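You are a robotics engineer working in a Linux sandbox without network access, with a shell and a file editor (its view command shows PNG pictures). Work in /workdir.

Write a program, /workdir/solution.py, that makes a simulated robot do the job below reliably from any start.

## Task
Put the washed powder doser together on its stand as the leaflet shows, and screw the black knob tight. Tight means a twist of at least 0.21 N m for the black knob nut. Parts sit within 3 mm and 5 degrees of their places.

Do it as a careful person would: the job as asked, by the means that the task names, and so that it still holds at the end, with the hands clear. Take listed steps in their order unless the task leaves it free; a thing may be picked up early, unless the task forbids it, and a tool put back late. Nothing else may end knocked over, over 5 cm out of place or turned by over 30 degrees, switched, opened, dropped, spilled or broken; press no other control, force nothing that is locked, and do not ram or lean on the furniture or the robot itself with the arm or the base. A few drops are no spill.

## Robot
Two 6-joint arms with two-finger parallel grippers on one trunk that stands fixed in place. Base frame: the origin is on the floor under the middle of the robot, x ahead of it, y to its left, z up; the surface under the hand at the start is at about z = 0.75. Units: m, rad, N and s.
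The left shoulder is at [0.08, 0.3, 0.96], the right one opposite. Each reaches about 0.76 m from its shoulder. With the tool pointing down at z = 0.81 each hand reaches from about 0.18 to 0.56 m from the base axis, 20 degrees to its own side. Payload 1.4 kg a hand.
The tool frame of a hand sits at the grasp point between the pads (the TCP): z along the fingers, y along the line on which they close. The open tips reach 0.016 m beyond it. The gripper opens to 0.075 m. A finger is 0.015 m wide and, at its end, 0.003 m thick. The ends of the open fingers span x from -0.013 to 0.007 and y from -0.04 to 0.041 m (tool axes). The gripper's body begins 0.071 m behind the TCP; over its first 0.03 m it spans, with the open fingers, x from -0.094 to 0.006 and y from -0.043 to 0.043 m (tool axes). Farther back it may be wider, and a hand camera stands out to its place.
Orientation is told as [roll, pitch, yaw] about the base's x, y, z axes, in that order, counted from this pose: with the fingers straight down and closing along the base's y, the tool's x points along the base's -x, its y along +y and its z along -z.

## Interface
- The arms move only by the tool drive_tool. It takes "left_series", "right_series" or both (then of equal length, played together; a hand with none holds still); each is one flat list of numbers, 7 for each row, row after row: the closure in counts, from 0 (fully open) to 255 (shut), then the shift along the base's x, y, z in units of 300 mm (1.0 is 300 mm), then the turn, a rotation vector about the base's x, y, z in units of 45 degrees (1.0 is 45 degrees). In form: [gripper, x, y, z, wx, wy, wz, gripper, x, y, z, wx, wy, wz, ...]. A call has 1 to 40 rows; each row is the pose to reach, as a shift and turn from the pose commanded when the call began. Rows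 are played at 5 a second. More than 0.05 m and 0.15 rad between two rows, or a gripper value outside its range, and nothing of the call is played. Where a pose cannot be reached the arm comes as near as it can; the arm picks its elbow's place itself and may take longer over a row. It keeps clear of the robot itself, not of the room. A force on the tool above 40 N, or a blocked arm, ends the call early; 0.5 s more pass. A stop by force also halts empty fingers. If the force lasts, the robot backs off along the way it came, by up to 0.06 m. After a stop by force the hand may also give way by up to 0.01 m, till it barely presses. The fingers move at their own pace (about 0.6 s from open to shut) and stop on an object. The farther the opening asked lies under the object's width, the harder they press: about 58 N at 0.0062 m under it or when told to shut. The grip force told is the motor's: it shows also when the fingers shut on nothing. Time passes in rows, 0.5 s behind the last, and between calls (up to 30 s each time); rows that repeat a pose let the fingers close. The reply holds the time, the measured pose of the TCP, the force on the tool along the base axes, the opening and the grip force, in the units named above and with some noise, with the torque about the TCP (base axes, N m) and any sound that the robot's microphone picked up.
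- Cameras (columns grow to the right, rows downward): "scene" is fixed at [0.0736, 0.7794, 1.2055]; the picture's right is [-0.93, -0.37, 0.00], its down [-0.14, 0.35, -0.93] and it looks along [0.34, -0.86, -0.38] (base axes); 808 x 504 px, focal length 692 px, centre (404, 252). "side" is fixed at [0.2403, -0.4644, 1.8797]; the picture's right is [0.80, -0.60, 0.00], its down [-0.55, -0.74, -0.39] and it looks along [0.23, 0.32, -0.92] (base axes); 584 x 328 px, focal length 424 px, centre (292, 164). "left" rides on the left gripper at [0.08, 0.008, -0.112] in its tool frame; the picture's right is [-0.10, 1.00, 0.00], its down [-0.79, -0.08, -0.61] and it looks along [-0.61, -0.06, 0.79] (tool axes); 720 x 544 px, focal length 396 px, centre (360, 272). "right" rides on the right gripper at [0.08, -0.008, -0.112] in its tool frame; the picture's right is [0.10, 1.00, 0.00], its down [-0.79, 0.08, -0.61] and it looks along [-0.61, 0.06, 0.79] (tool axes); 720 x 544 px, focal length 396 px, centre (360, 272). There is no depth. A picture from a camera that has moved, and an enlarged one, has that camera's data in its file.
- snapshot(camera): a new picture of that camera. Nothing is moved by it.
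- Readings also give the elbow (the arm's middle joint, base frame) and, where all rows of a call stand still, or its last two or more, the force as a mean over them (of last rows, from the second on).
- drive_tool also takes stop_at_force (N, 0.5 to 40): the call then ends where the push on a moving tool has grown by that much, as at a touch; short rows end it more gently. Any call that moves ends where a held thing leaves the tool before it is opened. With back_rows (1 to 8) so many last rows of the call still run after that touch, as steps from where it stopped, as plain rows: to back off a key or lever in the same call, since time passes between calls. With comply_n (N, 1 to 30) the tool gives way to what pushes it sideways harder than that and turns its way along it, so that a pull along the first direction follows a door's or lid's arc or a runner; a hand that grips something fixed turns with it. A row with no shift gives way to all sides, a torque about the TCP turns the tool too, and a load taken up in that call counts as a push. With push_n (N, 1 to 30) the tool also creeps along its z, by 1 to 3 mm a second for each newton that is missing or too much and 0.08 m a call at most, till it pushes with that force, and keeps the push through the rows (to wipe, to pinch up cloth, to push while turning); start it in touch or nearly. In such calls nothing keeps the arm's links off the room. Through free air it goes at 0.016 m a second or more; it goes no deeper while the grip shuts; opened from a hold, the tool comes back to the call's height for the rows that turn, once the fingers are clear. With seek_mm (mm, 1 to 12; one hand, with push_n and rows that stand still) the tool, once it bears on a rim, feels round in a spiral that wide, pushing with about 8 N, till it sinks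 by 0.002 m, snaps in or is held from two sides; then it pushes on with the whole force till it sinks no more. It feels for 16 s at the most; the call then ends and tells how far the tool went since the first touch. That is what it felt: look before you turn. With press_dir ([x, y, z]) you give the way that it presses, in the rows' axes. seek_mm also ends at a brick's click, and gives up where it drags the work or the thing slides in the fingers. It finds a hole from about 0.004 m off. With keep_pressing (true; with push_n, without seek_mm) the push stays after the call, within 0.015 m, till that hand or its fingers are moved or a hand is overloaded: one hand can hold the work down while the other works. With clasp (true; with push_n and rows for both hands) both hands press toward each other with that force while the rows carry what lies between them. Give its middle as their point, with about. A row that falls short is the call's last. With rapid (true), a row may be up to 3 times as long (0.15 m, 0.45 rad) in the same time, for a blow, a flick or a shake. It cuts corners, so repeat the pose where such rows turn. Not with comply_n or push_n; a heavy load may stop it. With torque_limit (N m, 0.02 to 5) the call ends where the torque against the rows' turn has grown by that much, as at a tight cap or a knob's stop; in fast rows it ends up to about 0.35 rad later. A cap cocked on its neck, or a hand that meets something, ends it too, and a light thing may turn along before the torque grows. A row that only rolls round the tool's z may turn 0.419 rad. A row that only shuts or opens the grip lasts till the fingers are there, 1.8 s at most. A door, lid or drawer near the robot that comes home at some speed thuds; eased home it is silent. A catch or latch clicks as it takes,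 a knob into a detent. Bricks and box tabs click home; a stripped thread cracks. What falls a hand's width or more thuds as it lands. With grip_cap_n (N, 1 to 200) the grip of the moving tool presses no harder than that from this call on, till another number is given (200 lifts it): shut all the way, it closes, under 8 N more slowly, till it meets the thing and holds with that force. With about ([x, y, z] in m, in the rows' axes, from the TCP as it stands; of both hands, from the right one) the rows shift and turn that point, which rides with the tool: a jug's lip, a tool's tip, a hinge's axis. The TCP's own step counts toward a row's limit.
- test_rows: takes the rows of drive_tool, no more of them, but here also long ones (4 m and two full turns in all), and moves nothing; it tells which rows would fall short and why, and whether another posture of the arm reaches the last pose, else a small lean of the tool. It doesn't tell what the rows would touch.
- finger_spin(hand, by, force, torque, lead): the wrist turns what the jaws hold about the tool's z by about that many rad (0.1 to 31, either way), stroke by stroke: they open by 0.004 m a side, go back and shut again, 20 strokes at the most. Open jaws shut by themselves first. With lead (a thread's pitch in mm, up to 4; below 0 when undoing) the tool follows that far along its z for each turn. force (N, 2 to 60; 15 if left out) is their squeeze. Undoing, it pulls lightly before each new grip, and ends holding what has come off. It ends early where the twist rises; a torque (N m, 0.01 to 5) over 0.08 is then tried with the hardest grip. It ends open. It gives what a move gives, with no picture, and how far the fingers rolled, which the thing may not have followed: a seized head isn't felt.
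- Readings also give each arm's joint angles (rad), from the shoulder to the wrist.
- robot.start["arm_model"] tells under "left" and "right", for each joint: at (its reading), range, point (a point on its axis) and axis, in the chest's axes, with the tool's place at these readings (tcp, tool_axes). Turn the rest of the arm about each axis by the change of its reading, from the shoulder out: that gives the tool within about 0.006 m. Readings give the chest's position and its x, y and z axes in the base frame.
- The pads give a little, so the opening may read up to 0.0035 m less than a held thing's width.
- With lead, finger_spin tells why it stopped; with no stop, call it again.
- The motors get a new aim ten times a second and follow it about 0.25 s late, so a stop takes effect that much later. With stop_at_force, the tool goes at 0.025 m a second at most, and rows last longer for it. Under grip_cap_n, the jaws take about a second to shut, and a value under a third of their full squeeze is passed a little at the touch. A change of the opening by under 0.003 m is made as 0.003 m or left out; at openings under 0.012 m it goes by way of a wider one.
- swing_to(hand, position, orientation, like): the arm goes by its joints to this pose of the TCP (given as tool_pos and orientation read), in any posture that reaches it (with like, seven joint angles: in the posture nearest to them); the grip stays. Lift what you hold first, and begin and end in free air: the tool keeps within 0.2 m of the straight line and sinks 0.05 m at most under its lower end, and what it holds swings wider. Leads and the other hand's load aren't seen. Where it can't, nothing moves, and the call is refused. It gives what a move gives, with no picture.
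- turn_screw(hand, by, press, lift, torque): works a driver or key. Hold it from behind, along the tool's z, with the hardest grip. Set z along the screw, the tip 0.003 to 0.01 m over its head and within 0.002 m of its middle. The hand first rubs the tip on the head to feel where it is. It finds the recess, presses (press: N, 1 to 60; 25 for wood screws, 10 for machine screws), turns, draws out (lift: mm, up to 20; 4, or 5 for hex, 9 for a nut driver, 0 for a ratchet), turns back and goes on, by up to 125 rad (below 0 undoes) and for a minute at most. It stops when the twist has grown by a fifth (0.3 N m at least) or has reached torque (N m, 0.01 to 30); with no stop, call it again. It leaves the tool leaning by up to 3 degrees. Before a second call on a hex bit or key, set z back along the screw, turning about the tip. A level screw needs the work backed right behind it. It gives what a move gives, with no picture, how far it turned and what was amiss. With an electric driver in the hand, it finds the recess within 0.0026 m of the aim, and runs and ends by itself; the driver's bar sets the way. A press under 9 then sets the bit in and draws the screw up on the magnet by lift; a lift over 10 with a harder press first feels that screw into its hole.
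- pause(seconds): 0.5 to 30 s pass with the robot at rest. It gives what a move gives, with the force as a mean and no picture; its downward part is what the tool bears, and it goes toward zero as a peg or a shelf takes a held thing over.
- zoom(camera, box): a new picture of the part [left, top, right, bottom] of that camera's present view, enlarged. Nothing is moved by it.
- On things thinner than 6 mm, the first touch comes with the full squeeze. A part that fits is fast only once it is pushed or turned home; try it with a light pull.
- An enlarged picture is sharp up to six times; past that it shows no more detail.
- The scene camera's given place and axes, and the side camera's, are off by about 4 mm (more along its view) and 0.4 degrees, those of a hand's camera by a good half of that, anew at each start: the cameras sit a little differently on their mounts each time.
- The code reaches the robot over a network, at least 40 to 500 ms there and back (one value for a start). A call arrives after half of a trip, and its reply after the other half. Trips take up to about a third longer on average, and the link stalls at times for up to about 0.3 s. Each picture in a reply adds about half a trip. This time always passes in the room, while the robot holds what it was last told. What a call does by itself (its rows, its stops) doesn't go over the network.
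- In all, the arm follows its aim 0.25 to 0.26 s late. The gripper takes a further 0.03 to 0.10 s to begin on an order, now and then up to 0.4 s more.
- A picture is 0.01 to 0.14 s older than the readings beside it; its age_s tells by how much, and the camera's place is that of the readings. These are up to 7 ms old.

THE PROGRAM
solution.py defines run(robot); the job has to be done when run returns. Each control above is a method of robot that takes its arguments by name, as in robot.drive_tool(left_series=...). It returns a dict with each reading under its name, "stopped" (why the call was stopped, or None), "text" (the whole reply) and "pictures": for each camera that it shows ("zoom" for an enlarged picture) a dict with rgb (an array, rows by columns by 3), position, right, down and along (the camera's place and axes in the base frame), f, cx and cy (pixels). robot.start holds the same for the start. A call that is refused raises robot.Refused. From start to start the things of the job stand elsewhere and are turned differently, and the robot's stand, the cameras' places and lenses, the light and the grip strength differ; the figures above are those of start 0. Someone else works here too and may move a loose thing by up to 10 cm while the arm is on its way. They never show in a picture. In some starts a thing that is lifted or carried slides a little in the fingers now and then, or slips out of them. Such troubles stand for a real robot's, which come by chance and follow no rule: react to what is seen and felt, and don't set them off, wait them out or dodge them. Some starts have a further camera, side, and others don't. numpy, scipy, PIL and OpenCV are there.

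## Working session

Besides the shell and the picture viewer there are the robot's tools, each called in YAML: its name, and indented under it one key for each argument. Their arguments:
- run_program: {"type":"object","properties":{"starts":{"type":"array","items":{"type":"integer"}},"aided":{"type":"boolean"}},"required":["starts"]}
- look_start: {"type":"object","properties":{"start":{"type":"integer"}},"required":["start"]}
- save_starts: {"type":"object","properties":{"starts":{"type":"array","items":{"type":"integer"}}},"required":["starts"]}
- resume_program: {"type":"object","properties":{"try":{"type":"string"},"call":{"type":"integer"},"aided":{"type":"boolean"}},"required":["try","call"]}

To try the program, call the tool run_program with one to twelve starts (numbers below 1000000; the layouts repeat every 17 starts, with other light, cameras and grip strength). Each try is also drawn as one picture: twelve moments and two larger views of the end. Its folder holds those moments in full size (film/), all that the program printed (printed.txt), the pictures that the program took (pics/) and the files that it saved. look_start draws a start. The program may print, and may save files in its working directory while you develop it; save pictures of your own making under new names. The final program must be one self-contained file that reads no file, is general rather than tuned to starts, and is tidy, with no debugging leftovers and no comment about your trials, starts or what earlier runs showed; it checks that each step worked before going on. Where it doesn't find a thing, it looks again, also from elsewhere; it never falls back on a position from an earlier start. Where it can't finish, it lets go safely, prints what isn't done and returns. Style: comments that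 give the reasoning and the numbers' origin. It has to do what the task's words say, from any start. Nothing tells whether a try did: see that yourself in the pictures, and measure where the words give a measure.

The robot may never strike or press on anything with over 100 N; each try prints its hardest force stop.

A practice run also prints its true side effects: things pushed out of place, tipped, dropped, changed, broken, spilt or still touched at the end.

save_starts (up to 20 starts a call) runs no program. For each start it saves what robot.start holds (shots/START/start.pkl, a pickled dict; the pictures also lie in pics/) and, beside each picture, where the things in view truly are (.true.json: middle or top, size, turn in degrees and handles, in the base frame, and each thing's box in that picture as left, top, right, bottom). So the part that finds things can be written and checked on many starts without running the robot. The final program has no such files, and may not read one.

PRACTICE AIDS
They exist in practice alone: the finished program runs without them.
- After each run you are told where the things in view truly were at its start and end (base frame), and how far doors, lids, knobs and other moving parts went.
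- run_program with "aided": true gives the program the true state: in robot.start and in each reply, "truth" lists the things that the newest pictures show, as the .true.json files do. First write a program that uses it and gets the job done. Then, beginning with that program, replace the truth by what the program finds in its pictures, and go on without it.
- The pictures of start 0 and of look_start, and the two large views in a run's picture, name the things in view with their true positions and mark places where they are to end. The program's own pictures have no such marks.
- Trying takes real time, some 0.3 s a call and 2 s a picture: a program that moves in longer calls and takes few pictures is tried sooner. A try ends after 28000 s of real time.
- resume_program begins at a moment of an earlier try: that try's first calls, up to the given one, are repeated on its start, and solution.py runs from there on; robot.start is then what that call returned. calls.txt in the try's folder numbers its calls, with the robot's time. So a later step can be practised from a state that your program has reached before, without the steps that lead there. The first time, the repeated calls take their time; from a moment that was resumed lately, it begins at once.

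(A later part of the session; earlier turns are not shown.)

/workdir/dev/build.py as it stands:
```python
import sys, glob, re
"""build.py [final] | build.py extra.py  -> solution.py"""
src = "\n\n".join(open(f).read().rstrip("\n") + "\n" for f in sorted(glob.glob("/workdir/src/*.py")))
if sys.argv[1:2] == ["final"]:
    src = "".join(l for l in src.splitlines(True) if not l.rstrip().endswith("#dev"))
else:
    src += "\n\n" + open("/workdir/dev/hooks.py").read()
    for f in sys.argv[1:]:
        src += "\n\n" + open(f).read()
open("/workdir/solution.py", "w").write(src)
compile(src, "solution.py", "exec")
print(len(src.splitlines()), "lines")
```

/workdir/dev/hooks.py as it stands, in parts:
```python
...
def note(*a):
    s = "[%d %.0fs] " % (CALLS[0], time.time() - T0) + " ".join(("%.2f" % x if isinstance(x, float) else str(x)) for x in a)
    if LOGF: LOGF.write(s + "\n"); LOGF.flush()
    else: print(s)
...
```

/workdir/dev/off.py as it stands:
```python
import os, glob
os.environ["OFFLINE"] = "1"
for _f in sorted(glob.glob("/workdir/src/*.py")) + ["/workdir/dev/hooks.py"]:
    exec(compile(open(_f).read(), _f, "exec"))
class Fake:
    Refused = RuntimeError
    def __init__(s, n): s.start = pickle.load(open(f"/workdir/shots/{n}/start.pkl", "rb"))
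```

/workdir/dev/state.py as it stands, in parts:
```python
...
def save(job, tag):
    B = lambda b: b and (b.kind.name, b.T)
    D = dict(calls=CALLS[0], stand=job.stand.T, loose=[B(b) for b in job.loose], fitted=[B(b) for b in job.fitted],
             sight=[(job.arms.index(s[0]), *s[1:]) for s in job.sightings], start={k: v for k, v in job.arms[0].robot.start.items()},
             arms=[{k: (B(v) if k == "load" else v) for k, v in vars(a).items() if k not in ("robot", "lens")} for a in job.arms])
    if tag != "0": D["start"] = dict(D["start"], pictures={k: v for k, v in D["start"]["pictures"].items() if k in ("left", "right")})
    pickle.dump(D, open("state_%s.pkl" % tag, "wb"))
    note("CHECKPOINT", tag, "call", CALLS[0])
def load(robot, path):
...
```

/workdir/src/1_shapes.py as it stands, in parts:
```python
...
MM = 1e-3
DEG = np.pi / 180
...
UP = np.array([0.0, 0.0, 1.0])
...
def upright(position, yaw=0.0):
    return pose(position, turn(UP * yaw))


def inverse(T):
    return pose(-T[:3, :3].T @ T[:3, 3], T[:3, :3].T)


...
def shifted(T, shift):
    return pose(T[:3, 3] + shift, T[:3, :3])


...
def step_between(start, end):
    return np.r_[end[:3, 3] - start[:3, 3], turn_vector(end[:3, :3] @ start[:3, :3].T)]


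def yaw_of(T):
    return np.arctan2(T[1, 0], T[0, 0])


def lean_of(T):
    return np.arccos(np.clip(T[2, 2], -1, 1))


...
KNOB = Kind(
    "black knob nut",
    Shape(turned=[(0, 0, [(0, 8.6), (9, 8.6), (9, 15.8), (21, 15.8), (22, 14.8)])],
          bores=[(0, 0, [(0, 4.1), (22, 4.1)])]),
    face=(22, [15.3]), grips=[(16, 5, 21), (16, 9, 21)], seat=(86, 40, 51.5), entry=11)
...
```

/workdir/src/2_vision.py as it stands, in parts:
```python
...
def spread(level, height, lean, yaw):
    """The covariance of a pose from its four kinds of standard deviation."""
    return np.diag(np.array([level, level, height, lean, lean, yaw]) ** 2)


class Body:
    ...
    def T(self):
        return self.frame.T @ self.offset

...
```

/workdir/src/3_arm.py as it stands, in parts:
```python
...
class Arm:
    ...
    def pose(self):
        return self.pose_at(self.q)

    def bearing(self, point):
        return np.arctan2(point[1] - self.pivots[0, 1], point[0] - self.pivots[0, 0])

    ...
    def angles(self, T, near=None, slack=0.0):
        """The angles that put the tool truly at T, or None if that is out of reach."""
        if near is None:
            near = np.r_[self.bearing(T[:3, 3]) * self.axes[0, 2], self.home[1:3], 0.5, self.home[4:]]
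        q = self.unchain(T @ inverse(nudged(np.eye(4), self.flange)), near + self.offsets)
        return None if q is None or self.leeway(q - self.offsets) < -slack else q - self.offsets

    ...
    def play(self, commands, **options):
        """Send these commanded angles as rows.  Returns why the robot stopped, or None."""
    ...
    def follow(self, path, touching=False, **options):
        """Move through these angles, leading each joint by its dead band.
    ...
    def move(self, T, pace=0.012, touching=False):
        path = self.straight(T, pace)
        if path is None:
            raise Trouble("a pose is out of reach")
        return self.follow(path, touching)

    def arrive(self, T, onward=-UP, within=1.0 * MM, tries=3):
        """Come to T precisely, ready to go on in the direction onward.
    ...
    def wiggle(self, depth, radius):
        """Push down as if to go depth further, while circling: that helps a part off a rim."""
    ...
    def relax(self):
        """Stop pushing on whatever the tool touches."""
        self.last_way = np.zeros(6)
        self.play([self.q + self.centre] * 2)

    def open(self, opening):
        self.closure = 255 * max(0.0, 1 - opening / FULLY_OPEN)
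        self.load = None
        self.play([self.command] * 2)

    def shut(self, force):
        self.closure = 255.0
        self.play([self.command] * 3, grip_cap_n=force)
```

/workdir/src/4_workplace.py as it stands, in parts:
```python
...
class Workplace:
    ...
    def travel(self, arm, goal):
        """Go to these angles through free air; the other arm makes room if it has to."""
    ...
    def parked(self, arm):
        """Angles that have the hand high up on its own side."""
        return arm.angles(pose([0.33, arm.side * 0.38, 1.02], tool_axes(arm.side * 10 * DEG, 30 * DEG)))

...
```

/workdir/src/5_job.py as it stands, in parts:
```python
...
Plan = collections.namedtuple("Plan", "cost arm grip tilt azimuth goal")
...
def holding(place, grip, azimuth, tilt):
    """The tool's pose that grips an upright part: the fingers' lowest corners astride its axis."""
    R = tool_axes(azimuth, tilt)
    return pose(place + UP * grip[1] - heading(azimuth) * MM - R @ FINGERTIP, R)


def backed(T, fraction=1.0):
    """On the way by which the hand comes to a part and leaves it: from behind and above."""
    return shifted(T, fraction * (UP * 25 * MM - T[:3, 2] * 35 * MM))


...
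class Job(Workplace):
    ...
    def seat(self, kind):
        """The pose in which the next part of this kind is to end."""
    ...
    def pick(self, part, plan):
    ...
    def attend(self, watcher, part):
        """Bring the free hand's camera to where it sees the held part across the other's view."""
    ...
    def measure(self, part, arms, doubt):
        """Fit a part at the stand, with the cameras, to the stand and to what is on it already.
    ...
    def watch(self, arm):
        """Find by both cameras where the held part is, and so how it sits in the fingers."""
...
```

View /tmp/k.jpg

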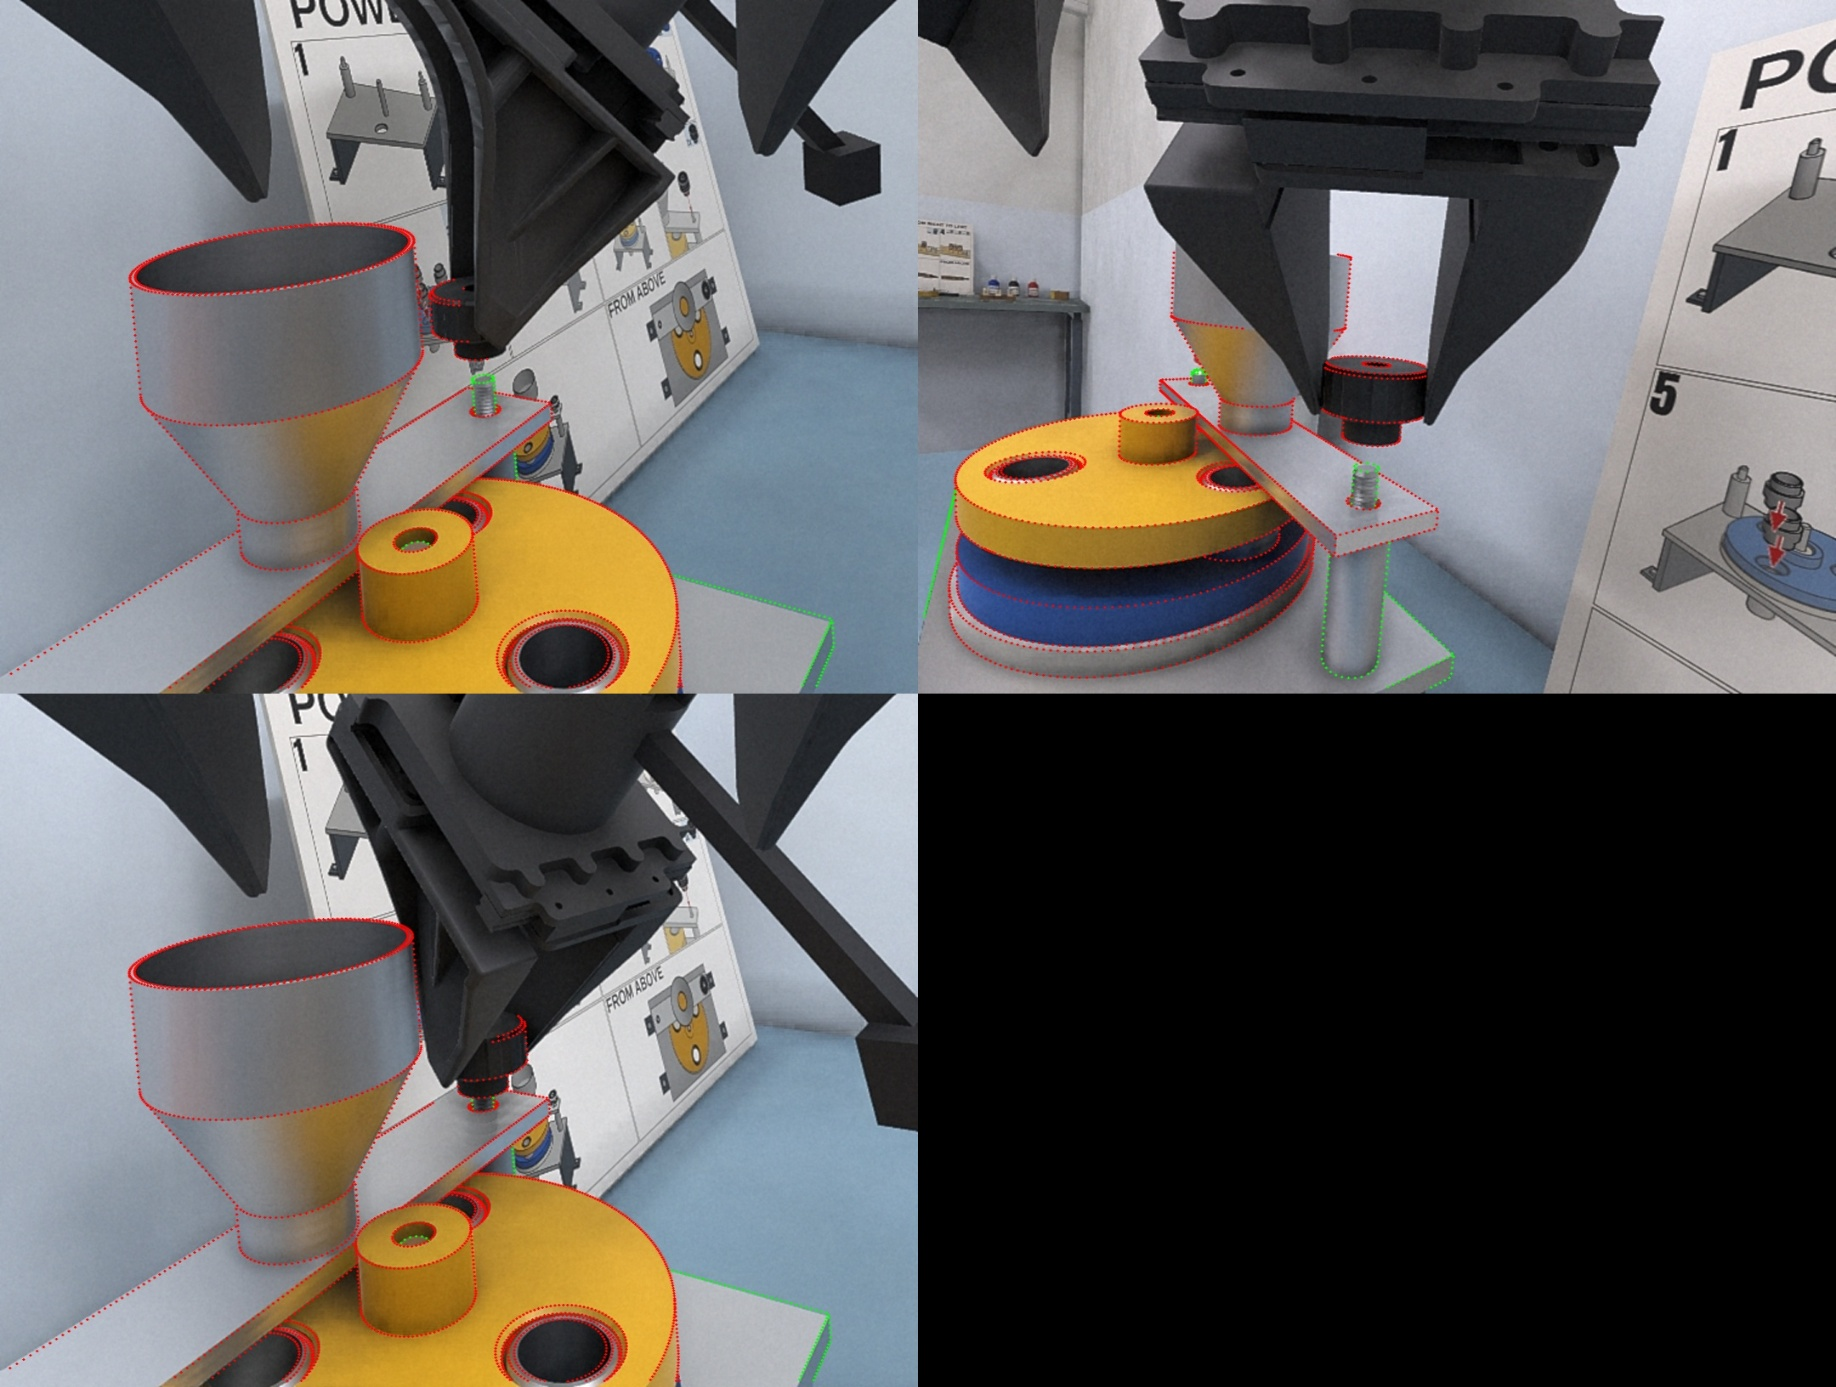

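```bash
cd /workdir; cat > dev/r4.py <<'E'
import traceback
def truth(arm, tag):
    r = arm.robot.snapshot(camera="right")
    note("TRUTH", tag, [(t["centre"], t["yaw"], t["tilt"], t["foot_top_z"]) for t in r.get("truth", []) if "knob" in t["name"]])
def run(robot):
    job = load(robot, "/workdir/runs/008_start0/state_8.pkl")
    L, arm = job.arms
    try:
        part = job.loose[0]; goal = job.seat(KNOB); seat = goal[:3, 3]
        grip, tilt = KNOB.grips[0], 50 * DEG
        take = arm.bearing(part.T[:3, 3]); a0, a1 = 55 * DEG, -20 * DEG
        plan = Plan(0, arm, grip, tilt, take, upright(seat, yaw_of(part.T) + a0 - 10 * DEG - take))
        job.pick(part, plan)
        goal = plan.goal
        above = lambda h: shifted(goal, UP * h) @ inverse(arm.grasp)
        height = lambda: (arm.pose @ arm.grasp)[2, 3] - goal[2, 3]
        job.travel(arm, arm.angles(above(KNOB.entry + 22 * MM), slack=0.03))
        job.attend(L, part)
        arm.arrive(above(KNOB.entry + 7 * MM), within=2 * MM, tries=2)
        for attempt in range(6):
            job.watch(arm)
            miss = step_between(part.T, goal); aside = np.linalg.norm(miss[:2])
            note("lined up?", miss * 1000, "aside", aside * 1000, "gap", (height() - KNOB.entry) * 1000)
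            if aside < 1.3 * MM and lean_of(part.T) < 1.2 * DEG: break
            arm.arrive(above(KNOB.entry + 5 * MM), tries=2)
        arm.move(shifted(arm.pose, UP * (KNOB.entry - 6 * MM - height())), pace=0.004, touching=True)
        note("height", height() * 1000); truth(arm, "lowered")
        arm.wiggle(8 * MM, 3 * MM)
        note("height", height() * 1000); truth(arm, "wiggled")
        job.watch(arm)
        job.travel(L, job.parked(L))
        def arc(b0, b1, h, step=0.13):
            path = [arm.q]
            for b in np.linspace(b0, b1, 2 + int(abs(b1 - b0) / step))[1:]:
                path.append(arm.angles(holding(seat + UP * h, np.array([16, 6, 21]) * MM, b, tilt), path[-1], slack=0.04))
            return path[1:]
        def see():
            job.measure(part, [arm], spread(1 * MM, 3 * MM, 1 * DEG, 1e-4))
            return part.T[2, 3] - seat[2]
        h = part.T[2, 3] - seat[2]
        arm.follow(arc(a0 - 10 * DEG, a1, h - 3 * MM), touching=True); truth(arm, "first")
        for stroke in range(60):
            arm.open(0.046)
            arm.follow(arc(a1, a0, h))
            if stroke % 4 == 0 or h < 1.2 * MM:
                h = see(); note("stroke", stroke, "H", h * 1000); truth(arm, "back")
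            arm.shut(30)
            if h < 0.45 * MM: break
            arm.follow(arc(a0, a1, h), touching=True)
            h -= 0.26 * MM
        save(job, "k2")
        for force in (20, 20, 30, 60, 60):
            arm.shut(force)
            A = np.linspace(a0, a1, 9)
            for b0, b1 in zip(A, A[1:]):
                arm.play([q + arm.centre for q in arc(b0, b1, 0.0, 0.05)] + [])
                note("az cmd", b1 / DEG, "read", np.arctan2(arm.pose[1, 2], arm.pose[0, 2]) / DEG, "torque", arm.torque * 100); truth(arm, "tight")
            arm.relax(); arm.open(0.046); truth(arm, "open")
            arm.follow(arc(a1, a0, 0.0)); note("H", see() * 1000)
        arm.move(backed(arm.pose))
    except Exception:
        note(traceback.format_exc()); print(traceback.format_exc()[-600:])
E
python3 dev/build.py dev/state.py dev/r4.py
```

```text
1625 lines
```

resume_program:
  try: "008_start0"
  call: 298
  aided: true

```text
start 0: the program ran to its end; ended at 1062 s after 259 calls; force stops 0; side effects: none; picture: runs/011_start0/film.png
truly, at the start (base frame, m): outlet spout middle [0.386, 0.071, 0.772], turned -69.0 degrees; white wear plate middle [0.59, 0.178, 0.765], turned -64.0 degrees; blue cup wheel middle [0.456, 0.236, 0.762], turned -83.0 degrees; measuring cup middle [0.44, -0.146, 0.768], turned -95.0 degrees; measuring cup middle [0.41, -0.291, 0.768], turned -80.0 degrees; measuring cup middle [0.423, -0.345, 0.768], turned -77.0 degrees; yellow top plate middle [0.577, -0.307, 0.764], turned -113.0 degrees; powder hopper middle [0.548, -0.474, 0.791], turned -2.0 degrees; black knob nut middle [0.457, 0.0, 0.761], turned 116.0 degrees; leaflet middle [0.73, -0.394, 0.899], turned -91.0 degrees; berry powder tub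 middle [0.738, 0.276, 0.806], turned -94.0 degrees; orange powder tub middle [0.737, 0.151, 0.806], turned -106.0 degrees
truly, at the end (base frame, m): outlet spout middle [0.539, -0.072, 0.821], turned -93.0 degrees; white wear plate middle [0.579, -0.073, 0.85], turned -91.0 degrees; blue cup wheel middle [0.579, -0.073, 0.855], turned -91.0 degrees; measuring cup middle [0.599, -0.038, 0.861], turned -90.0 degrees; measuring cup middle [0.599, -0.107, 0.861], turned -57.0 degrees; measuring cup middle [0.538, -0.073, 0.861], turned -44.0 degrees; yellow top plate middle [0.579, -0.072, 0.881], turned -90.0 degrees; powder hopper middle [0.62, -0.072, 0.921], turned 89.0 degrees; black knob nut middle [0.618, -0.159, 0.897], turned 79.0 degrees; leaflet middle [0.73, -0.394, 0.899], turned -91.0 degrees; orange powder tub middle [0.737, 0.151, 0.806], turned -106.0 degrees
```

```bash
cd /workdir; grep -n "" runs/011_start0/log.txt | sed -n '1,40p' | cut -c1-210; echo ...; grep -E "stroke|TRUTH back" runs/011_start0/log.txt | cut -c1-120
```

```text
1:[299 6s]   drive right 2 t=597 [ 597.3 -105.4 1018.0] w=45.9 lead [ -3.5 -29.7   1.9   1.1 -10.4  -5.8] F [ 0.2 -0.1 -1.5] Mz -0.02  
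2:[300 15s]   drive left 22 t=603 [ 329.1  379.8 1024.2] w=75.1 lead [-6.2 -4.5  7.7 -3.5  6.2  0.7] F [0.8 0.8 0.6] Mz 0.00  
3:[301 23s]   drive right 20 t=607 [418.7 -38.2 816.2] w=45.9 lead [  1.8  15.9   5.2 -12.2   6.1   3.5] F [0.2 0.4 0.8] Mz 0.02  
4:[302 24s] recheck black knob nut [451.4 -15.8 749.4] yaw -0.0 lean 0.1 was [451.5 -14.6 749.9] yaw -0.0 lean 0.1 0.88 104.23
5:[303 28s]   drive right 7 t=610 [431.1 -31.1 798.4] w=45.9 lead [  3.0  13.9  -5.3 -15.2   6.7  -8.6] F [-1.6 -1.3  0.5] Mz 0.03  
6:[303 28s] arrive right [ 1  1 -1 -1  1 -1] [ 0.2  0.7  0.1  1.7 -1.7  1.4]
7:[304 31s]   drive right 7 t=612 [442.1 -22.2 770.2] w=45.9 lead [  1.1  20.6  -9.5 -25.6   3.2  -8.1] F [-0.7 -0.6  0.7] Mz 0.03  
8:[305 33s] recheck black knob nut [451.2 -15.5 749.4] yaw 0.0 lean 0.3 was [451.4 -15.8 749.4] yaw -0.0 lean 0.1 0.80 130.45
9:[305 33s] grasp miss [2.2 1.5 0.1]
10:[306 37s]   drive right 7 t=615 [442.3 -21.5 769.0] w=45.9 lead [  4.6  14.8 -13.3  -8.8  15.1  -5.6] F [-1.5 -0.5  0.3] Mz 0.01  
11:[306 37s] arrive right [ 1  1 -1 -1  1 -1] [ 1.8  0.8  1.0 -1.7 -2.8 -6.4]
12:[307 38s] recheck black knob nut [451.3 -15.7 749.4] yaw 0.0 lean 0.4 was [451.2 -15.5 749.4] yaw 0.0 lean 0.3 0.83 130.22
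13:[307 38s] grasp miss [2.0 0.8 1.2]
14:[308 43s]   drive right 3 t=618 [442.8 -21.5 768.8] w=30.3 lead [  2.9  13.2 -12.2  -7.5   8.7  -3.7] F [ 0.3 -0.6  0.5] Mz 0.00  
15:[309 48s]   drive right 7 t=620 [443.7 -20.3 807.5] w=30.3 lead [  2.5 -17.8 -11.6   7.3  10.9  -2.5] F [-0.1 -0.2 -1.3] Mz 0.02  
16:[310 69s]   drive right 34 t=628 [ 601.1 -185.5  938.8] w=30.3 lead [ -5.6 -21.1   7.6 -17.3 -12.6  -7.8] F [ 3.8 -0.2  0.6] Mz -0.01  
17:[311 84s]   drive left 26 t=634 [ 533.4  -78.8 1001.0] w=75.1 lead [ 3.2 10.1 -4.5 -3.1 -4.4 -6.4] F [ 1.1 -1.8  0.6] Mz 0.01  
18:[312 88s]   drive right 7 t=636 [ 602.7 -186.7  921.4] w=30.3 lead [  5.5  11.2   7.4 -11.6  11.9  -8.7] F [ 1.3 -1.2  0.2] Mz 0.00  
19:[312 88s] arrive right [ 1  1  1 -1  1 -1] [-0.6  0.9  2.6 -0.7 -4.0  2.9]
20:[314 92s] measure black knob nut [87.3 40.0 67.3] yaw 101.2 lean 0.4 sd [0.2 0.2 0.1 4.7 5.4 0.1] moved [-0.9 -0.6  0.1 -6.2  2.4 -0.0] [(0.81, 151), (0.81, 202), (0.0, 0), (0.94, 144), (0.89, 151), (0.0, 0)
21:[314 92s] lined up? [  0.1   1.2 -15.8   4.4  -6.2   4.9] aside 1.25 gap 4.84
22:[315 99s]   drive right 7 t=640 [ 602.1 -186.4  912.4] w=30.3 lead [  3.8  17.5   7.3 -16.2   9.1  -8.1] F [-0.1 -1.0  1.4] Mz 0.02  
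23:[315 99s] height 7.18
24:[316 100s] TRUTH lowered [([0.618, -0.159, 0.905], 123.0, 0, [0.894, 0.916])]
25:[317 109s]   drive right 16 t=644 [ 602.2 -186.3  911.6] w=30.3 lead [  2.1  23.8  11.6 -18.6   4.7  -4.9] F [-5.0 -1.1  4.7] Mz 0.07  
26:[317 109s] height 6.38
27:[318 111s] TRUTH wiggled [([0.618, -0.159, 0.905], 123.0, 0, [0.894, 0.916])]
28:[320 114s] measure black knob nut [86.5 39.7 58.6] yaw 101.2 lean 0.2 sd [0.2 0.2 0.1 4.7 5.4 0.1] moved [-0.4  0.2 -0.5  3.3  3.3  0.0] [(0.81, 152), (0.86, 197), (0.0, 0), (0.9, 140), (0.94, 151), (0.48, 1
29:[321 124s]   drive left 26 t=652 [ 331.2  379.8 1022.1] w=75.1 lead [ -9.0 -12.7  14.0   9.2   6.7  -1.2] F [ 1.1 -0.9  1.7] Mz 0.00  
30:[322 128s]   drive right 11 t=655 [ 599.9 -176.0  912.1] w=30.3 lead [  5.6  16.0 -15.3   6.1  17.2  18.5] F [-4.7 -2.8 -1.4] Mz 0.06  
31:[323 129s] TRUTH first [([0.618, -0.159, 0.905], 59.0, 0, [0.894, 0.916])]
32:[324 130s]   drive right 2 t=657 [ 600.4 -174.9  913.1] w=46.2 lead [ 4.1 14.3 -8.7  1.0 15.3 10.3] F [-1.2 -0.5 -0.2] Mz 0.01  
33:[325 132s]   drive right 13 t=660 [ 604.6 -184.8  918.5] w=46.2 lead [ -4.7  18.8 -12.0   9.1  -8.0  -5.7] F [1.2 0.6 0.1] Mz -0.03  
34:[326 133s] measure black knob nut [85.8 40.1 58.4] yaw 101.2 lean 0.1 sd [0.2 0.3 0.1 3.3 3.6 0.1] moved [ 0.4  0.7 -0.2 -3.2 -0.9 -0.0] [(0.85, 195), (0.76, 187), (0.0, 0), (0.92, 203), (0.9, 189), (1.0, 5)
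35:[326 133s] stroke 0 H 6.87
36:[327 134s] TRUTH back [([0.618, -0.159, 0.905], 59.0, 0, [0.894, 0.916])]
37:[328 136s]   drive right 3 t=663 [ 606.4 -185.8  918.7] w=31.1 lead [ -3.4  18.3 -13.0  17.8  -9.9  -3.4] F [-0.6  1.0  0.4] Mz 0.00  
38:[329 140s]   drive right 13 t=667 [ 603.7 -176.0  917.6] w=31.1 lead [  3.3  18.5 -17.7  31.4   4.7  21.7] F [-1.8 -0.2  0.1] Mz 0.04  
39:[330 141s]   drive right 2 t=668 [ 601.0 -176.8  915.5] w=45.9 lead [  4.0  17.2 -14.5  11.7   5.9  14.4] F [-3.5 -1.8 -0.7] Mz -0.01  
40:[331 143s]   drive right 13 t=672 [ 604.5 -186.2  915.6] w=45.9 lead [-3.1 14.9 -6.2  1.7 -7.0 -1.8] F [-2.4  1.1  0.2] Mz -0.02  
...
[326 133s] stroke 0 H 6.87
[327 134s] TRUTH back [([0.618, -0.159, 0.905], 59.0, 0, [0.894, 0.916])]
[344 173s] stroke 4 H 5.81
[345 174s] TRUTH back [([0.618, -0.159, 0.904], 119.0, 0, [0.893, 0.915])]
[362 211s] stroke 8 H 4.77
[363 212s] TRUTH back [([0.618, -0.159, 0.903], 179.0, 0, [0.892, 0.914])]
[380 251s] stroke 12 H 3.74
[381 251s] TRUTH back [([0.618, -0.159, 0.902], -120.0, 0, [0.891, 0.913])]
[398 291s] stroke 16 H 2.70
[399 292s] TRUTH back [([0.618, -0.159, 0.901], -61.0, 0, [0.89, 0.912])]
[416 331s] stroke 20 H 1.64
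[417 332s] TRUTH back [([0.618, -0.159, 0.9], -4.0, 0, [0.889, 0.911])]
[426 356s] stroke 22 H 1.12
[427 357s] TRUTH back [([0.618, -0.159, 0.899], -155.0, 0, [0.888, 0.91])]
[432 369s] stroke 23 H 0.88
[433 370s] TRUTH back [([0.618, -0.159, 0.899], 129.0, 0, [0.888, 0.91])]
[438 383s] stroke 24 H 0.62
[439 384s] TRUTH back [([0.618, -0.159, 0.898], 55.0, 0, [0.887, 0.909])]
[444 395s] stroke 25 H 0.40
[445 396s] TRUTH back [([0.618, -0.159, 0.898], -20.0, 0, [0.887, 0.909])]
```

```bash
cd /workdir; sed -n '/CHECKPOINT k2/,$p' runs/011_start0/log.txt | python3 -c "
import sys,re
for l in sys.stdin:
    l=l.rstrip()
    if 'drive' in l: print('  ',re.sub(r'^.*?t=\d+ ','',l)[:190], end='')
    elif 'az cmd' in l: print(' ',l.split('] ',1)[1],end='')
    elif 'TRUTH' in l: print(' TRUE',l.split('TRUTH')[1][-34:])
    else: print('\n'+l[:100])
"
```

```text
[446 398s] CHECKPOINT k2 call 446
   [ 606.0 -187.6  909.7] w=30.7 lead [ -1.5  13.7  -2.8   5.4 -13.8  -2.4] F [-1.6  0.4  0.5] Mz -0.07   [ 604.7 -184.4  910.6] w=30.7 lead [  3.4  -7.1  13.2 -10.5  16.5  14.2] F [ 2.5 -0.6  1.6] Mz 0.08  az cmd 45.62 read 46.65 torque [-6.0  4.0  8.0] TRUE 0.898], -28.0, 0, [0.887, 0.909])]
   [ 604.0 -183.3  910.4] w=30.3 lead [  3.9 -10.3  21.8 -21.5  18.1  15.8] F [ 1.1 -0.1  2.9] Mz 0.05  az cmd 36.25 read 37.55 torque [-1.0  2.0  5.0] TRUE 0.898], -37.0, 0, [0.887, 0.909])]
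   [ 603.4 -182.3  910.1] w=30.3 lead [  5.6 -10.8  22.7 -22.8  22.3  16.3] F [-0.3 -0.4  1.8] Mz 0.07  az cmd 26.88 read 28.38 torque [-15.0 -15.0   7.0] TRUE 0.898], -46.0, 0, [0.887, 0.909])]
   [ 602.9 -181.2  910.1] w=30.3 lead [  5.7  -6.5  13.9 -12.5  19.8  12.0] F [-0.4  0.2  1.3] Mz 0.05  az cmd 17.50 read 18.71 torque [-19.0 -15.0   5.0] TRUE 0.898], -56.0, 0, [0.887, 0.909])]
   [ 602.2 -179.6  909.9] w=30.3 lead [  4.7  -5.1  11.2 -10.9  16.7   8.1] F [ 1.8 -2.0  0.4] Mz 0.04  az cmd 8.12 read 9.12 torque [17.0  9.0  4.0] TRUE 0.898], -65.0, 0, [0.887, 0.909])]
   [ 601.9 -178.2  909.2] w=30.3 lead [ 5.6  2.0 -9.7 15.6 20.5 13.1] F [-2.3 -1.2 -1.7] Mz 0.08  az cmd -1.25 read 0.07 torque [ -6.0 -16.0   8.0] TRUE 0.898], -74.0, 0, [0.887, 0.909])]
   [ 602.1 -177.1  909.7] w=30.3 lead [ 4.4  2.4 -7.2 11.9 13.6 10.8] F [-1.2 -1.0 -1.3] Mz 0.05  az cmd -10.62 read -9.72 torque [-4.0  0.0  5.0] TRUE 0.898], -84.0, 0, [0.887, 0.909])]
   [ 602.6 -175.8  909.5] w=30.3 lead [  6.1   4.4 -10.6  16.4  20.0  15.6] F [-0.2 -0.4 -3.0] Mz 0.08  az cmd -20.00 read -18.67 torque [-7.0 -6.0  8.0] TRUE 0.898], -93.0, 0, [0.887, 0.909])]
   [ 602.7 -176.3  910.0] w=30.3 lead [ 1.2  1.8 -8.7  7.8  0.6  1.6] F [ 0.4  0.4 -1.3] Mz -0.01   [ 602.7 -176.1  910.0] w=45.5 lead [ 0.4  0.7 -6.4  5.5 -1.2  1.7] F [-0.5  0.7 -0.6] Mz 0.03 TRUE 0.898], -93.0, 0, [0.887, 0.909])]
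   [ 604.0 -185.5  907.9] w=45.5 lead [ -3.8  18.3 -16.7  15.1  -8.0  -7.6] F [-2.1  0.1 -0.5] Mz -0.01
[468 437s] measure black knob nut [85.7 40.1 51.6] yaw 101.2 lean 0.1 sd [0.2 0.3 0.1 3.5 3.6 0.1] m

[468 437s] H 0.10
   [ 606.1 -186.7  909.1] w=31.4 lead [ -2.5  13.9  -4.0   8.7 -11.1  -1.3] F [-1.6  1.0  0.3] Mz -0.04   [ 605.3 -183.5  909.7] w=31.4 lead [  2.3 -11.7  16.7 -10.8  19.4  15.9] F [ 0.8 -0.7  1.6] Mz 0.04  az cmd 45.62 read 46.82 torque [-19.0 -12.0   4.0] TRUE .898], -102.0, 0, [0.887, 0.909])]
   [ 604.4 -183.2  909.3] w=31.4 lead [ 4.2 -9.3 10.4 -4.0 20.5 15.3] F [-0.9 -0.7  2.3] Mz 0.07  az cmd 36.25 read 37.40 torque [-18.0 -14.0   7.0] TRUE .898], -111.0, 0, [0.887, 0.909])]
   [ 604.0 -181.8  909.5] w=31.4 lead [ 3.1 -8.1  9.2 -1.6 15.6  9.7] F [1.2 0.6 3.3] Mz 0.05  az cmd 26.88 read 27.74 torque [-8.0  7.0  5.0] TRUE .898], -121.0, 0, [0.887, 0.909])]
   [ 603.4 -180.7  909.4] w=31.4 lead [ 3.5 -7.3  8.0 -1.0 15.1  9.7] F [ 0.1 -0.3  2.3] Mz 0.10  az cmd 17.50 read 18.33 torque [-14.0  -3.0  10.0] TRUE .898], -130.0, 0, [0.887, 0.909])]
   [ 603.3 -179.5  909.4] w=31.4 lead [ 3.3 -8.0 10.9 -4.7 11.4  6.0] F [2.0 0.5 1.5] Mz 0.01  az cmd 8.12 read 8.70 torque [13.0  8.0  1.0] TRUE .898], -140.0, 0, [0.887, 0.909])]
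   [ 602.9 -178.5  909.2] w=31.4 lead [  6.2   0.3 -11.1  22.8  20.9  16.6] F [ 4.0  0.3 -2.2] Mz 0.02  az cmd -1.25 read 0.02 torque [-24.0   4.0   2.0] TRUE .898], -148.0, 0, [0.887, 0.909])]
   [ 602.7 -177.2  908.9] w=31.4 lead [  5.2   4.7 -21.8  35.4  18.5  21.7] F [-0.8 -2.2 -2.7] Mz 0.08  az cmd -10.62 read -9.27 torque [  1.0 -15.0   8.0] TRUE .898], -158.0, 0, [0.887, 0.909])]
   [ 603.3 -176.0  909.1] w=31.4 lead [  5.4   4.6 -18.5  30.7  16.5  18.9] F [-0.1 -0.2 -2.2] Mz 0.06  az cmd -20.00 read -18.75 torque [-18.0  -7.0   6.0] TRUE .898], -167.0, 0, [0.887, 0.909])]
   [ 603.6 -176.4  909.1] w=31.4 lead [ 1.4 -1.0 -6.2  6.0  2.0  0.4] F [ 0.4 -1.0 -1.4] Mz 0.02   [ 603.6 -176.2  909.2] w=46.2 lead [ 1.0 -1.2 -5.4  5.3  1.7  0.1] F [-0.7  0.7 -0.4] Mz 0.04 TRUE .898], -169.0, 0, [0.887, 0.909])]
   [ 604.6 -185.5  907.5] w=46.2 lead [-4.1 12.0 -5.6  5.4 -8.7 -6.9] F [-3.4 -0.4  0.0] Mz -0.03
[490 474s] measure black knob nut [85.9 40.0 51.4] yaw 101.2 lean 0.1 sd [0.3 0.4 0.1 3.5 3.6 0.1] m

[490 474s] H -0.14
   [ 606.5 -187.0  907.6] w=30.3 lead [ -2.6  10.2  -2.8   9.1 -13.0  -3.3] F [-0.5 -0.1  0.4] Mz -0.07   [ 605.3 -183.9  908.6] w=30.3 lead [  1.6 -10.6   7.8   1.8  13.8   9.0] F [2.2 1.3 1.6] Mz 0.07  az cmd 45.62 read 46.22 torque [-12.0  12.0   7.0] TRUE .898], -177.0, 0, [0.887, 0.909])]
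   [ 604.4 -183.2  908.4] w=30.3 lead [  3.2 -12.7  12.0  -3.9  18.1  16.0] F [2.5 0.6 1.9] Mz 0.05  az cmd 36.25 read 37.22 torque [-14.0  13.0   5.0] TRUE 0.898], 174.0, 0, [0.887, 0.909])]
   [ 604.2 -181.7  908.5] w=30.3 lead [  2.8 -14.0  15.4  -6.2  18.4  20.4] F [3.7 1.2 0.0] Mz 0.09  az cmd 26.88 read 27.94 torque [10.0 -6.0  9.0] TRUE 0.898], 165.0, 0, [0.887, 0.909])]
   [ 603.7 -181.0  908.5] w=30.3 lead [  4.8 -14.6  19.1 -12.1  20.7  19.7] F [ 1.6 -0.4  1.9] Mz 0.06  az cmd 17.50 read 18.66 torque [-16.0   2.0   6.0] TRUE 0.898], 155.0, 0, [0.887, 0.909])]
   [ 603.3 -179.8  908.1] w=30.3 lead [  3.8 -11.6   9.4   0.4  14.4  15.3] F [ 1.5 -0.1 -0.3] Mz 0.06  az cmd 8.12 read 8.86 torque [-14.0  20.0   6.0] TRUE 0.898], 145.0, 0, [0.887, 0.909])]
   [ 602.8 -178.7  907.7] w=30.3 lead [  5.9  -2.9 -14.7  30.7  21.3  22.1] F [-0.2 -0.9 -2.9] Mz 0.09  az cmd -1.25 read 0.06 torque [-16.0 -16.0   9.0] TRUE 0.898], 137.0, 0, [0.887, 0.909])]
   [ 602.9 -177.2  907.9] w=30.3 lead [  5.6  -2.0 -12.7  27.2  21.6  27.0] F [ 0.7 -0.9 -3.0] Mz 0.09  az cmd -10.62 read -9.19 torque [-18.0 -12.0   9.0] TRUE 0.897], 128.0, 0, [0.886, 0.908])]
   [ 603.1 -176.3  907.8] w=30.3 lead [  8.7   3.4 -21.1  35.6  32.2  39.7] F [ 1.0 -0.6 -3.4] Mz 0.19  az cmd -20.00 read -17.82 torque [-18.0   1.0  19.0] TRUE 0.897], 119.0, 0, [0.886, 0.908])]
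   [ 603.5 -176.9  908.0] w=30.3 lead [ 1.8 -2.9 -3.0  3.6  3.3  2.0] F [ 1.5  0.8 -2.7] Mz 0.01   [ 603.4 -176.7  908.0] w=46.2 lead [ 0.8 -3.8 -1.2  1.3  0.8  0.8] F [-0.9 -0.9  0.1] Mz 0.01 TRUE 0.897], 119.0, 0, [0.886, 0.908])]
   [ 603.7 -186.8  908.7] w=46.2 lead [ -2.7  20.9 -18.6  13.8 -10.1  -3.8] F [-2.4 -0.2 -0.7] Mz -0.01
[512 513s] measure black knob nut [85.6 40.2 51.1] yaw 101.2 lean 0.0 sd [0.3 0.4 0.1 3.5 3.7 0.1] m

[512 513s] H -0.37
   [ 605.8 -187.3  908.9] w=31.1 lead [ -1.2  15.5 -10.8  14.7  -8.0   1.6] F [1.1 1.0 0.1] Mz -0.02   [ 606.0 -183.4  909.7] w=30.3 lead [  5.4 -13.8  16.6  -7.1  31.5  29.4] F [ 3.5 -1.3  1.5] Mz 0.28  az cmd 45.62 read 47.33 torque [ 3.0  8.0 28.0] TRUE 0.897], 118.0, 0, [0.886, 0.908])]
   [ 605.5 -183.0  909.8] w=30.3 lead [  8.2 -13.3  16.1  -6.0  37.5  35.2] F [ 2.6  0.0 -0.3] Mz 0.29  az cmd 36.25 read 38.32 torque [  6.0 -26.0  29.0] TRUE 0.897], 113.0, 0, [0.886, 0.908])]
   [ 604.5 -181.9  909.1] w=30.0 lead [ 10.3 -14.0  16.9  -9.2  47.9  51.1] F [-1.6 -1.8  3.7] Mz 0.49  az cmd 26.88 read 29.73 torque [ -4.0 -33.0  49.0] TRUE 0.897], 107.0, 0, [0.886, 0.908])]
   [ 604.1 -180.5  909.2] w=30.0 lead [ 12.4 -12.4  15.9  -7.8  56.4  61.4] F [ 1.8 -2.6  2.9] Mz 0.80  az cmd 17.50 read 20.91 torque [13.0 12.0 80.0] TRUE 0.897], 100.0, 0, [0.886, 0.908])]
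   [ 604.1 -179.5  909.1] w=30.3 lead [ 14.2 -11.1  14.9  -6.3  61.5  70.1] F [ 1.2 -2.3  1.0] Mz 0.82  az cmd 8.12 read 11.83 torque [ 4.0 20.0 82.0] TRUE  0.897], 92.0, 0, [0.886, 0.908])]
   [ 603.3 -178.4  909.1] w=30.3 lead [ 16.8   1.2 -11.6  24.7  71.9  81.7] F [ 4.7 -2.3 -2.7] Mz 1.02  az cmd -1.25 read 3.21 torque [  5.0  20.0 102.0] TRUE  0.897], 84.0, 0, [0.886, 0.908])]
   [ 602.4 -177.2  908.7] w=30.7 lead [ 12.1   5.7 -18.9  28.2  50.7  62.6] F [ 2.5 -1.6 -1.8] Mz 0.64  az cmd -10.62 read -7.38 torque [-13.0  -4.0  64.0] TRUE  0.897], 82.0, 0, [0.886, 0.908])]
   [ 605.1 -176.4  909.2] w=30.3 lead [ 10.7   3.2 -16.9  37.8  34.0  51.1] F [ 1.0 -1.3 -1.1] Mz 0.45  az cmd -20.00 read -17.60 torque [-14.0  -1.0  45.0] TRUE  0.897], 82.0, 0, [0.886, 0.908])]
   [ 605.5 -176.9  909.2] w=30.3 lead [ 1.1 -1.5 -5.6  4.7 -1.1  2.1] F [-0.2 -1.6 -0.4] Mz 0.04   [ 605.6 -177.3  909.1] w=45.5 lead [ 1.6 -2.3 -4.6  4.0 -2.1  1.0] F [-0.8 -0.6 -1.9] Mz -0.02 TRUE  0.897], 82.0, 0, [0.886, 0.908])]
   [ 604.3 -185.8  907.9] w=45.5 lead [ -3.7  21.7 -23.7  22.4 -11.5 -10.1] F [-2.2  0.5 -0.9] Mz -0.02
[534 559s] measure black knob nut [85.7 40.1 51.1] yaw 101.2 lean 0.1 sd [0.3 0.4 0.1 3.6 3.7 0.1] m

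[534 559s] H -0.38
   [ 606.3 -186.9  907.9] w=30.7 lead [ -2.6  12.6  -6.1  10.7 -14.6  -5.0] F [-0.8  0.4  0.2] Mz 0.04   [ 606.7 -183.1  908.8] w=30.7 lead [  7.6 -21.9  26.5 -15.0  45.0  47.4] F [ 3.1 -1.2  1.0] Mz 0.47  az cmd 45.62 read 48.39 torque [ 2.0 -1.0 47.0] TRUE  0.897], 82.0, 0, [0.886, 0.908])]
   [ 607.4 -181.0  908.7] w=30.3 lead [  5.4 -17.4  12.2  11.9  39.2  36.4] F [1.8 0.7 0.3] Mz 0.22  az cmd 36.25 read 38.48 torque [ 7.0 -6.0 22.0] TRUE  0.897], 82.0, 0, [0.886, 0.908])]
   [ 605.7 -181.2  908.9] w=30.3 lead [ 12.3 -15.8  13.1   3.3  61.0  63.9] F [ 3.6 -2.5  0.2] Mz 0.91  az cmd 26.88 read 30.55 torque [10.0 15.0 91.0] TRUE  0.897], 81.0, 0, [0.886, 0.908])]
   [ 607.2 -179.6  908.4] w=30.7 lead [  8.5 -18.8  16.3   9.1  42.5  48.7] F [ 1.3 -1.6  2.8] Mz 0.49  az cmd 17.50 read 20.11 torque [ 0.0  5.0 49.0] TRUE  0.897], 80.0, 0, [0.886, 0.908])]
   [ 606.9 -178.7  908.7] w=30.3 lead [  6.5 -16.1  13.1  12.7  27.9  36.7] F [ 0.1 -0.6  1.3] Mz 0.38  az cmd 8.12 read 9.86 torque [ -6.0 -10.0  38.0] TRUE  0.897], 80.0, 0, [0.886, 0.908])]
   [ 605.3 -178.4  908.2] w=30.0 lead [ 12.2  -3.8 -13.5  38.6  47.0  57.4] F [ 0.1 -2.8 -1.4] Mz 0.83  az cmd -1.25 read 1.76 torque [ 6.0 -2.0 83.0] TRUE  0.897], 80.0, 0, [0.886, 0.908])]
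   [ 604.0 -177.4  908.5] w=30.7 lead [ 15.3   1.4 -12.7  27.9  58.1  64.9] F [ 2.7 -1.3 -2.1] Mz 0.61  az cmd -10.62 read -7.00 torque [-15.0  -2.0  61.0] TRUE  0.897], 79.0, 0, [0.886, 0.908])]
   [ 604.6 -176.4  908.7] w=30.7 lead [ 11.9   3.4 -16.3  33.7  39.5  51.2] F [ 2.5 -0.4 -3.5] Mz 0.33  az cmd -20.00 read -17.41 torque [-36.0   3.0  33.0] TRUE  0.897], 79.0, 0, [0.886, 0.908])]
   [ 605.1 -176.9  908.5] w=30.7 lead [ 2.2  0.1 -9.6  9.2  2.2  1.5] F [-2.1 -0.8 -1.4] Mz 0.04   [ 605.2 -177.1  908.6] w=45.9 lead [ 2.7  0.2 -9.3  9.0  2.5  1.8] F [-1.4 -0.9 -1.3] Mz -0.01 TRUE  0.897], 79.0, 0, [0.886, 0.908])]
   [ 604.7 -185.7  908.3] w=45.9 lead [ -4.4  20.1 -19.0  18.6 -14.0 -10.1] F [-2.2  0.4 -0.8] Mz -0.04
[556 605s] measure black knob nut [85.7 40.2 51.1] yaw 101.2 lean 0.2 sd [0.3 0.4 0.1 3.6 3.9 0.1] m

[556 605s] H -0.39
   [ 589.7 -207.1  955.4] w=45.9 lead [ -3.4 -28.5   1.5  -1.8  -8.8  -7.0] F [-0.2  0.1 -1.2] Mz -0.03
```

```bash
cd /workdir/runs/008_start2/pics; python3 -c "
import cv2,numpy as np,glob
fs=['036_right','038_right','059_right','061_right','064_right','066_right','069_right','071_right','074_right']
ims=[cv2.putText(np.ascontiguousarray(cv2.imread(f+'.png')[::-1,::-1]),f,(10,30),0,1,(0,0,255),2) for f in fs]
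cv2.imwrite('/tmp/k.jpg', cv2.resize(np.vstack([np.hstack(ims[k:k+3]) for k in (0,3,6)]),None,fx=.8,fy=.8))"; cat /workdir/dev/t4.py; cat /workdir/runs/008_start2/pics/038_right.json
```

```text
exec(open('off.py').read())
import sys,json
for run in sys.argv[1:]:
  D=pickle.load(open(f'../runs/{run}/survey.pkl','rb'))
  stand=Body(STAND,Frame(D['stand']));back=Body(BACKDROP,stand.frame)
  views=[];ims=[]
  for n,rgb,f,c,T,tool in D['views']:
    v=View(dict(rgb=rgb,f=f,cx=c[0]+.5,cy=c[1]+.5),Frame(T));v.hand=Body(hand_shape(.075),Frame(tool));views.append(v)
  places=grid((.24,2*MM),(.7,2*MM),0)+[.48,0,TABLE]
  places=places[apply(inverse(stand.T),places)[:,1]<.09]
  for i,v in enumerate(views):
    t=time.time();scene=[stand,v.hand];found=[]
    for kind in KINDS:
        for p in ring_places(v,kind,scene,places):
            b,share=match_on_table([v],kind,upright(p),scene,3*MM,True)
            n=len(visible_edges(v,b,scene)[0])
            if share>.45:found.append((kind.name[:8],(b.T[:3,3]*1000).round().astype(int).tolist(),round(yaw_of(b.T)/DEG),round(float(share),2),n))
    print(i,'%.1fs'%(time.time()-t),found)
    ims.append(cv2.resize(v.rgb[::-1,::-1,::-1],(480,363)))
  ims+=[ims[0]*0]*(-len(ims)%4)
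  cv2.imwrite(f'../pics/sv_{run}.jpg',np.vstack([np.hstack(ims[i:i+4]) for i in range(0,len(ims),4)]))
{"position": [0.3355, -0.3667, 1.0584], "right": [-0.1277, 0.9904, -0.0531], "down": [0.4656, 0.1071, 0.8785], "along": [0.8758, 0.0874, -0.4748], "f": 396.3, "cx": 360.0, "cy": 272.0, "age_s": 0.043}
```

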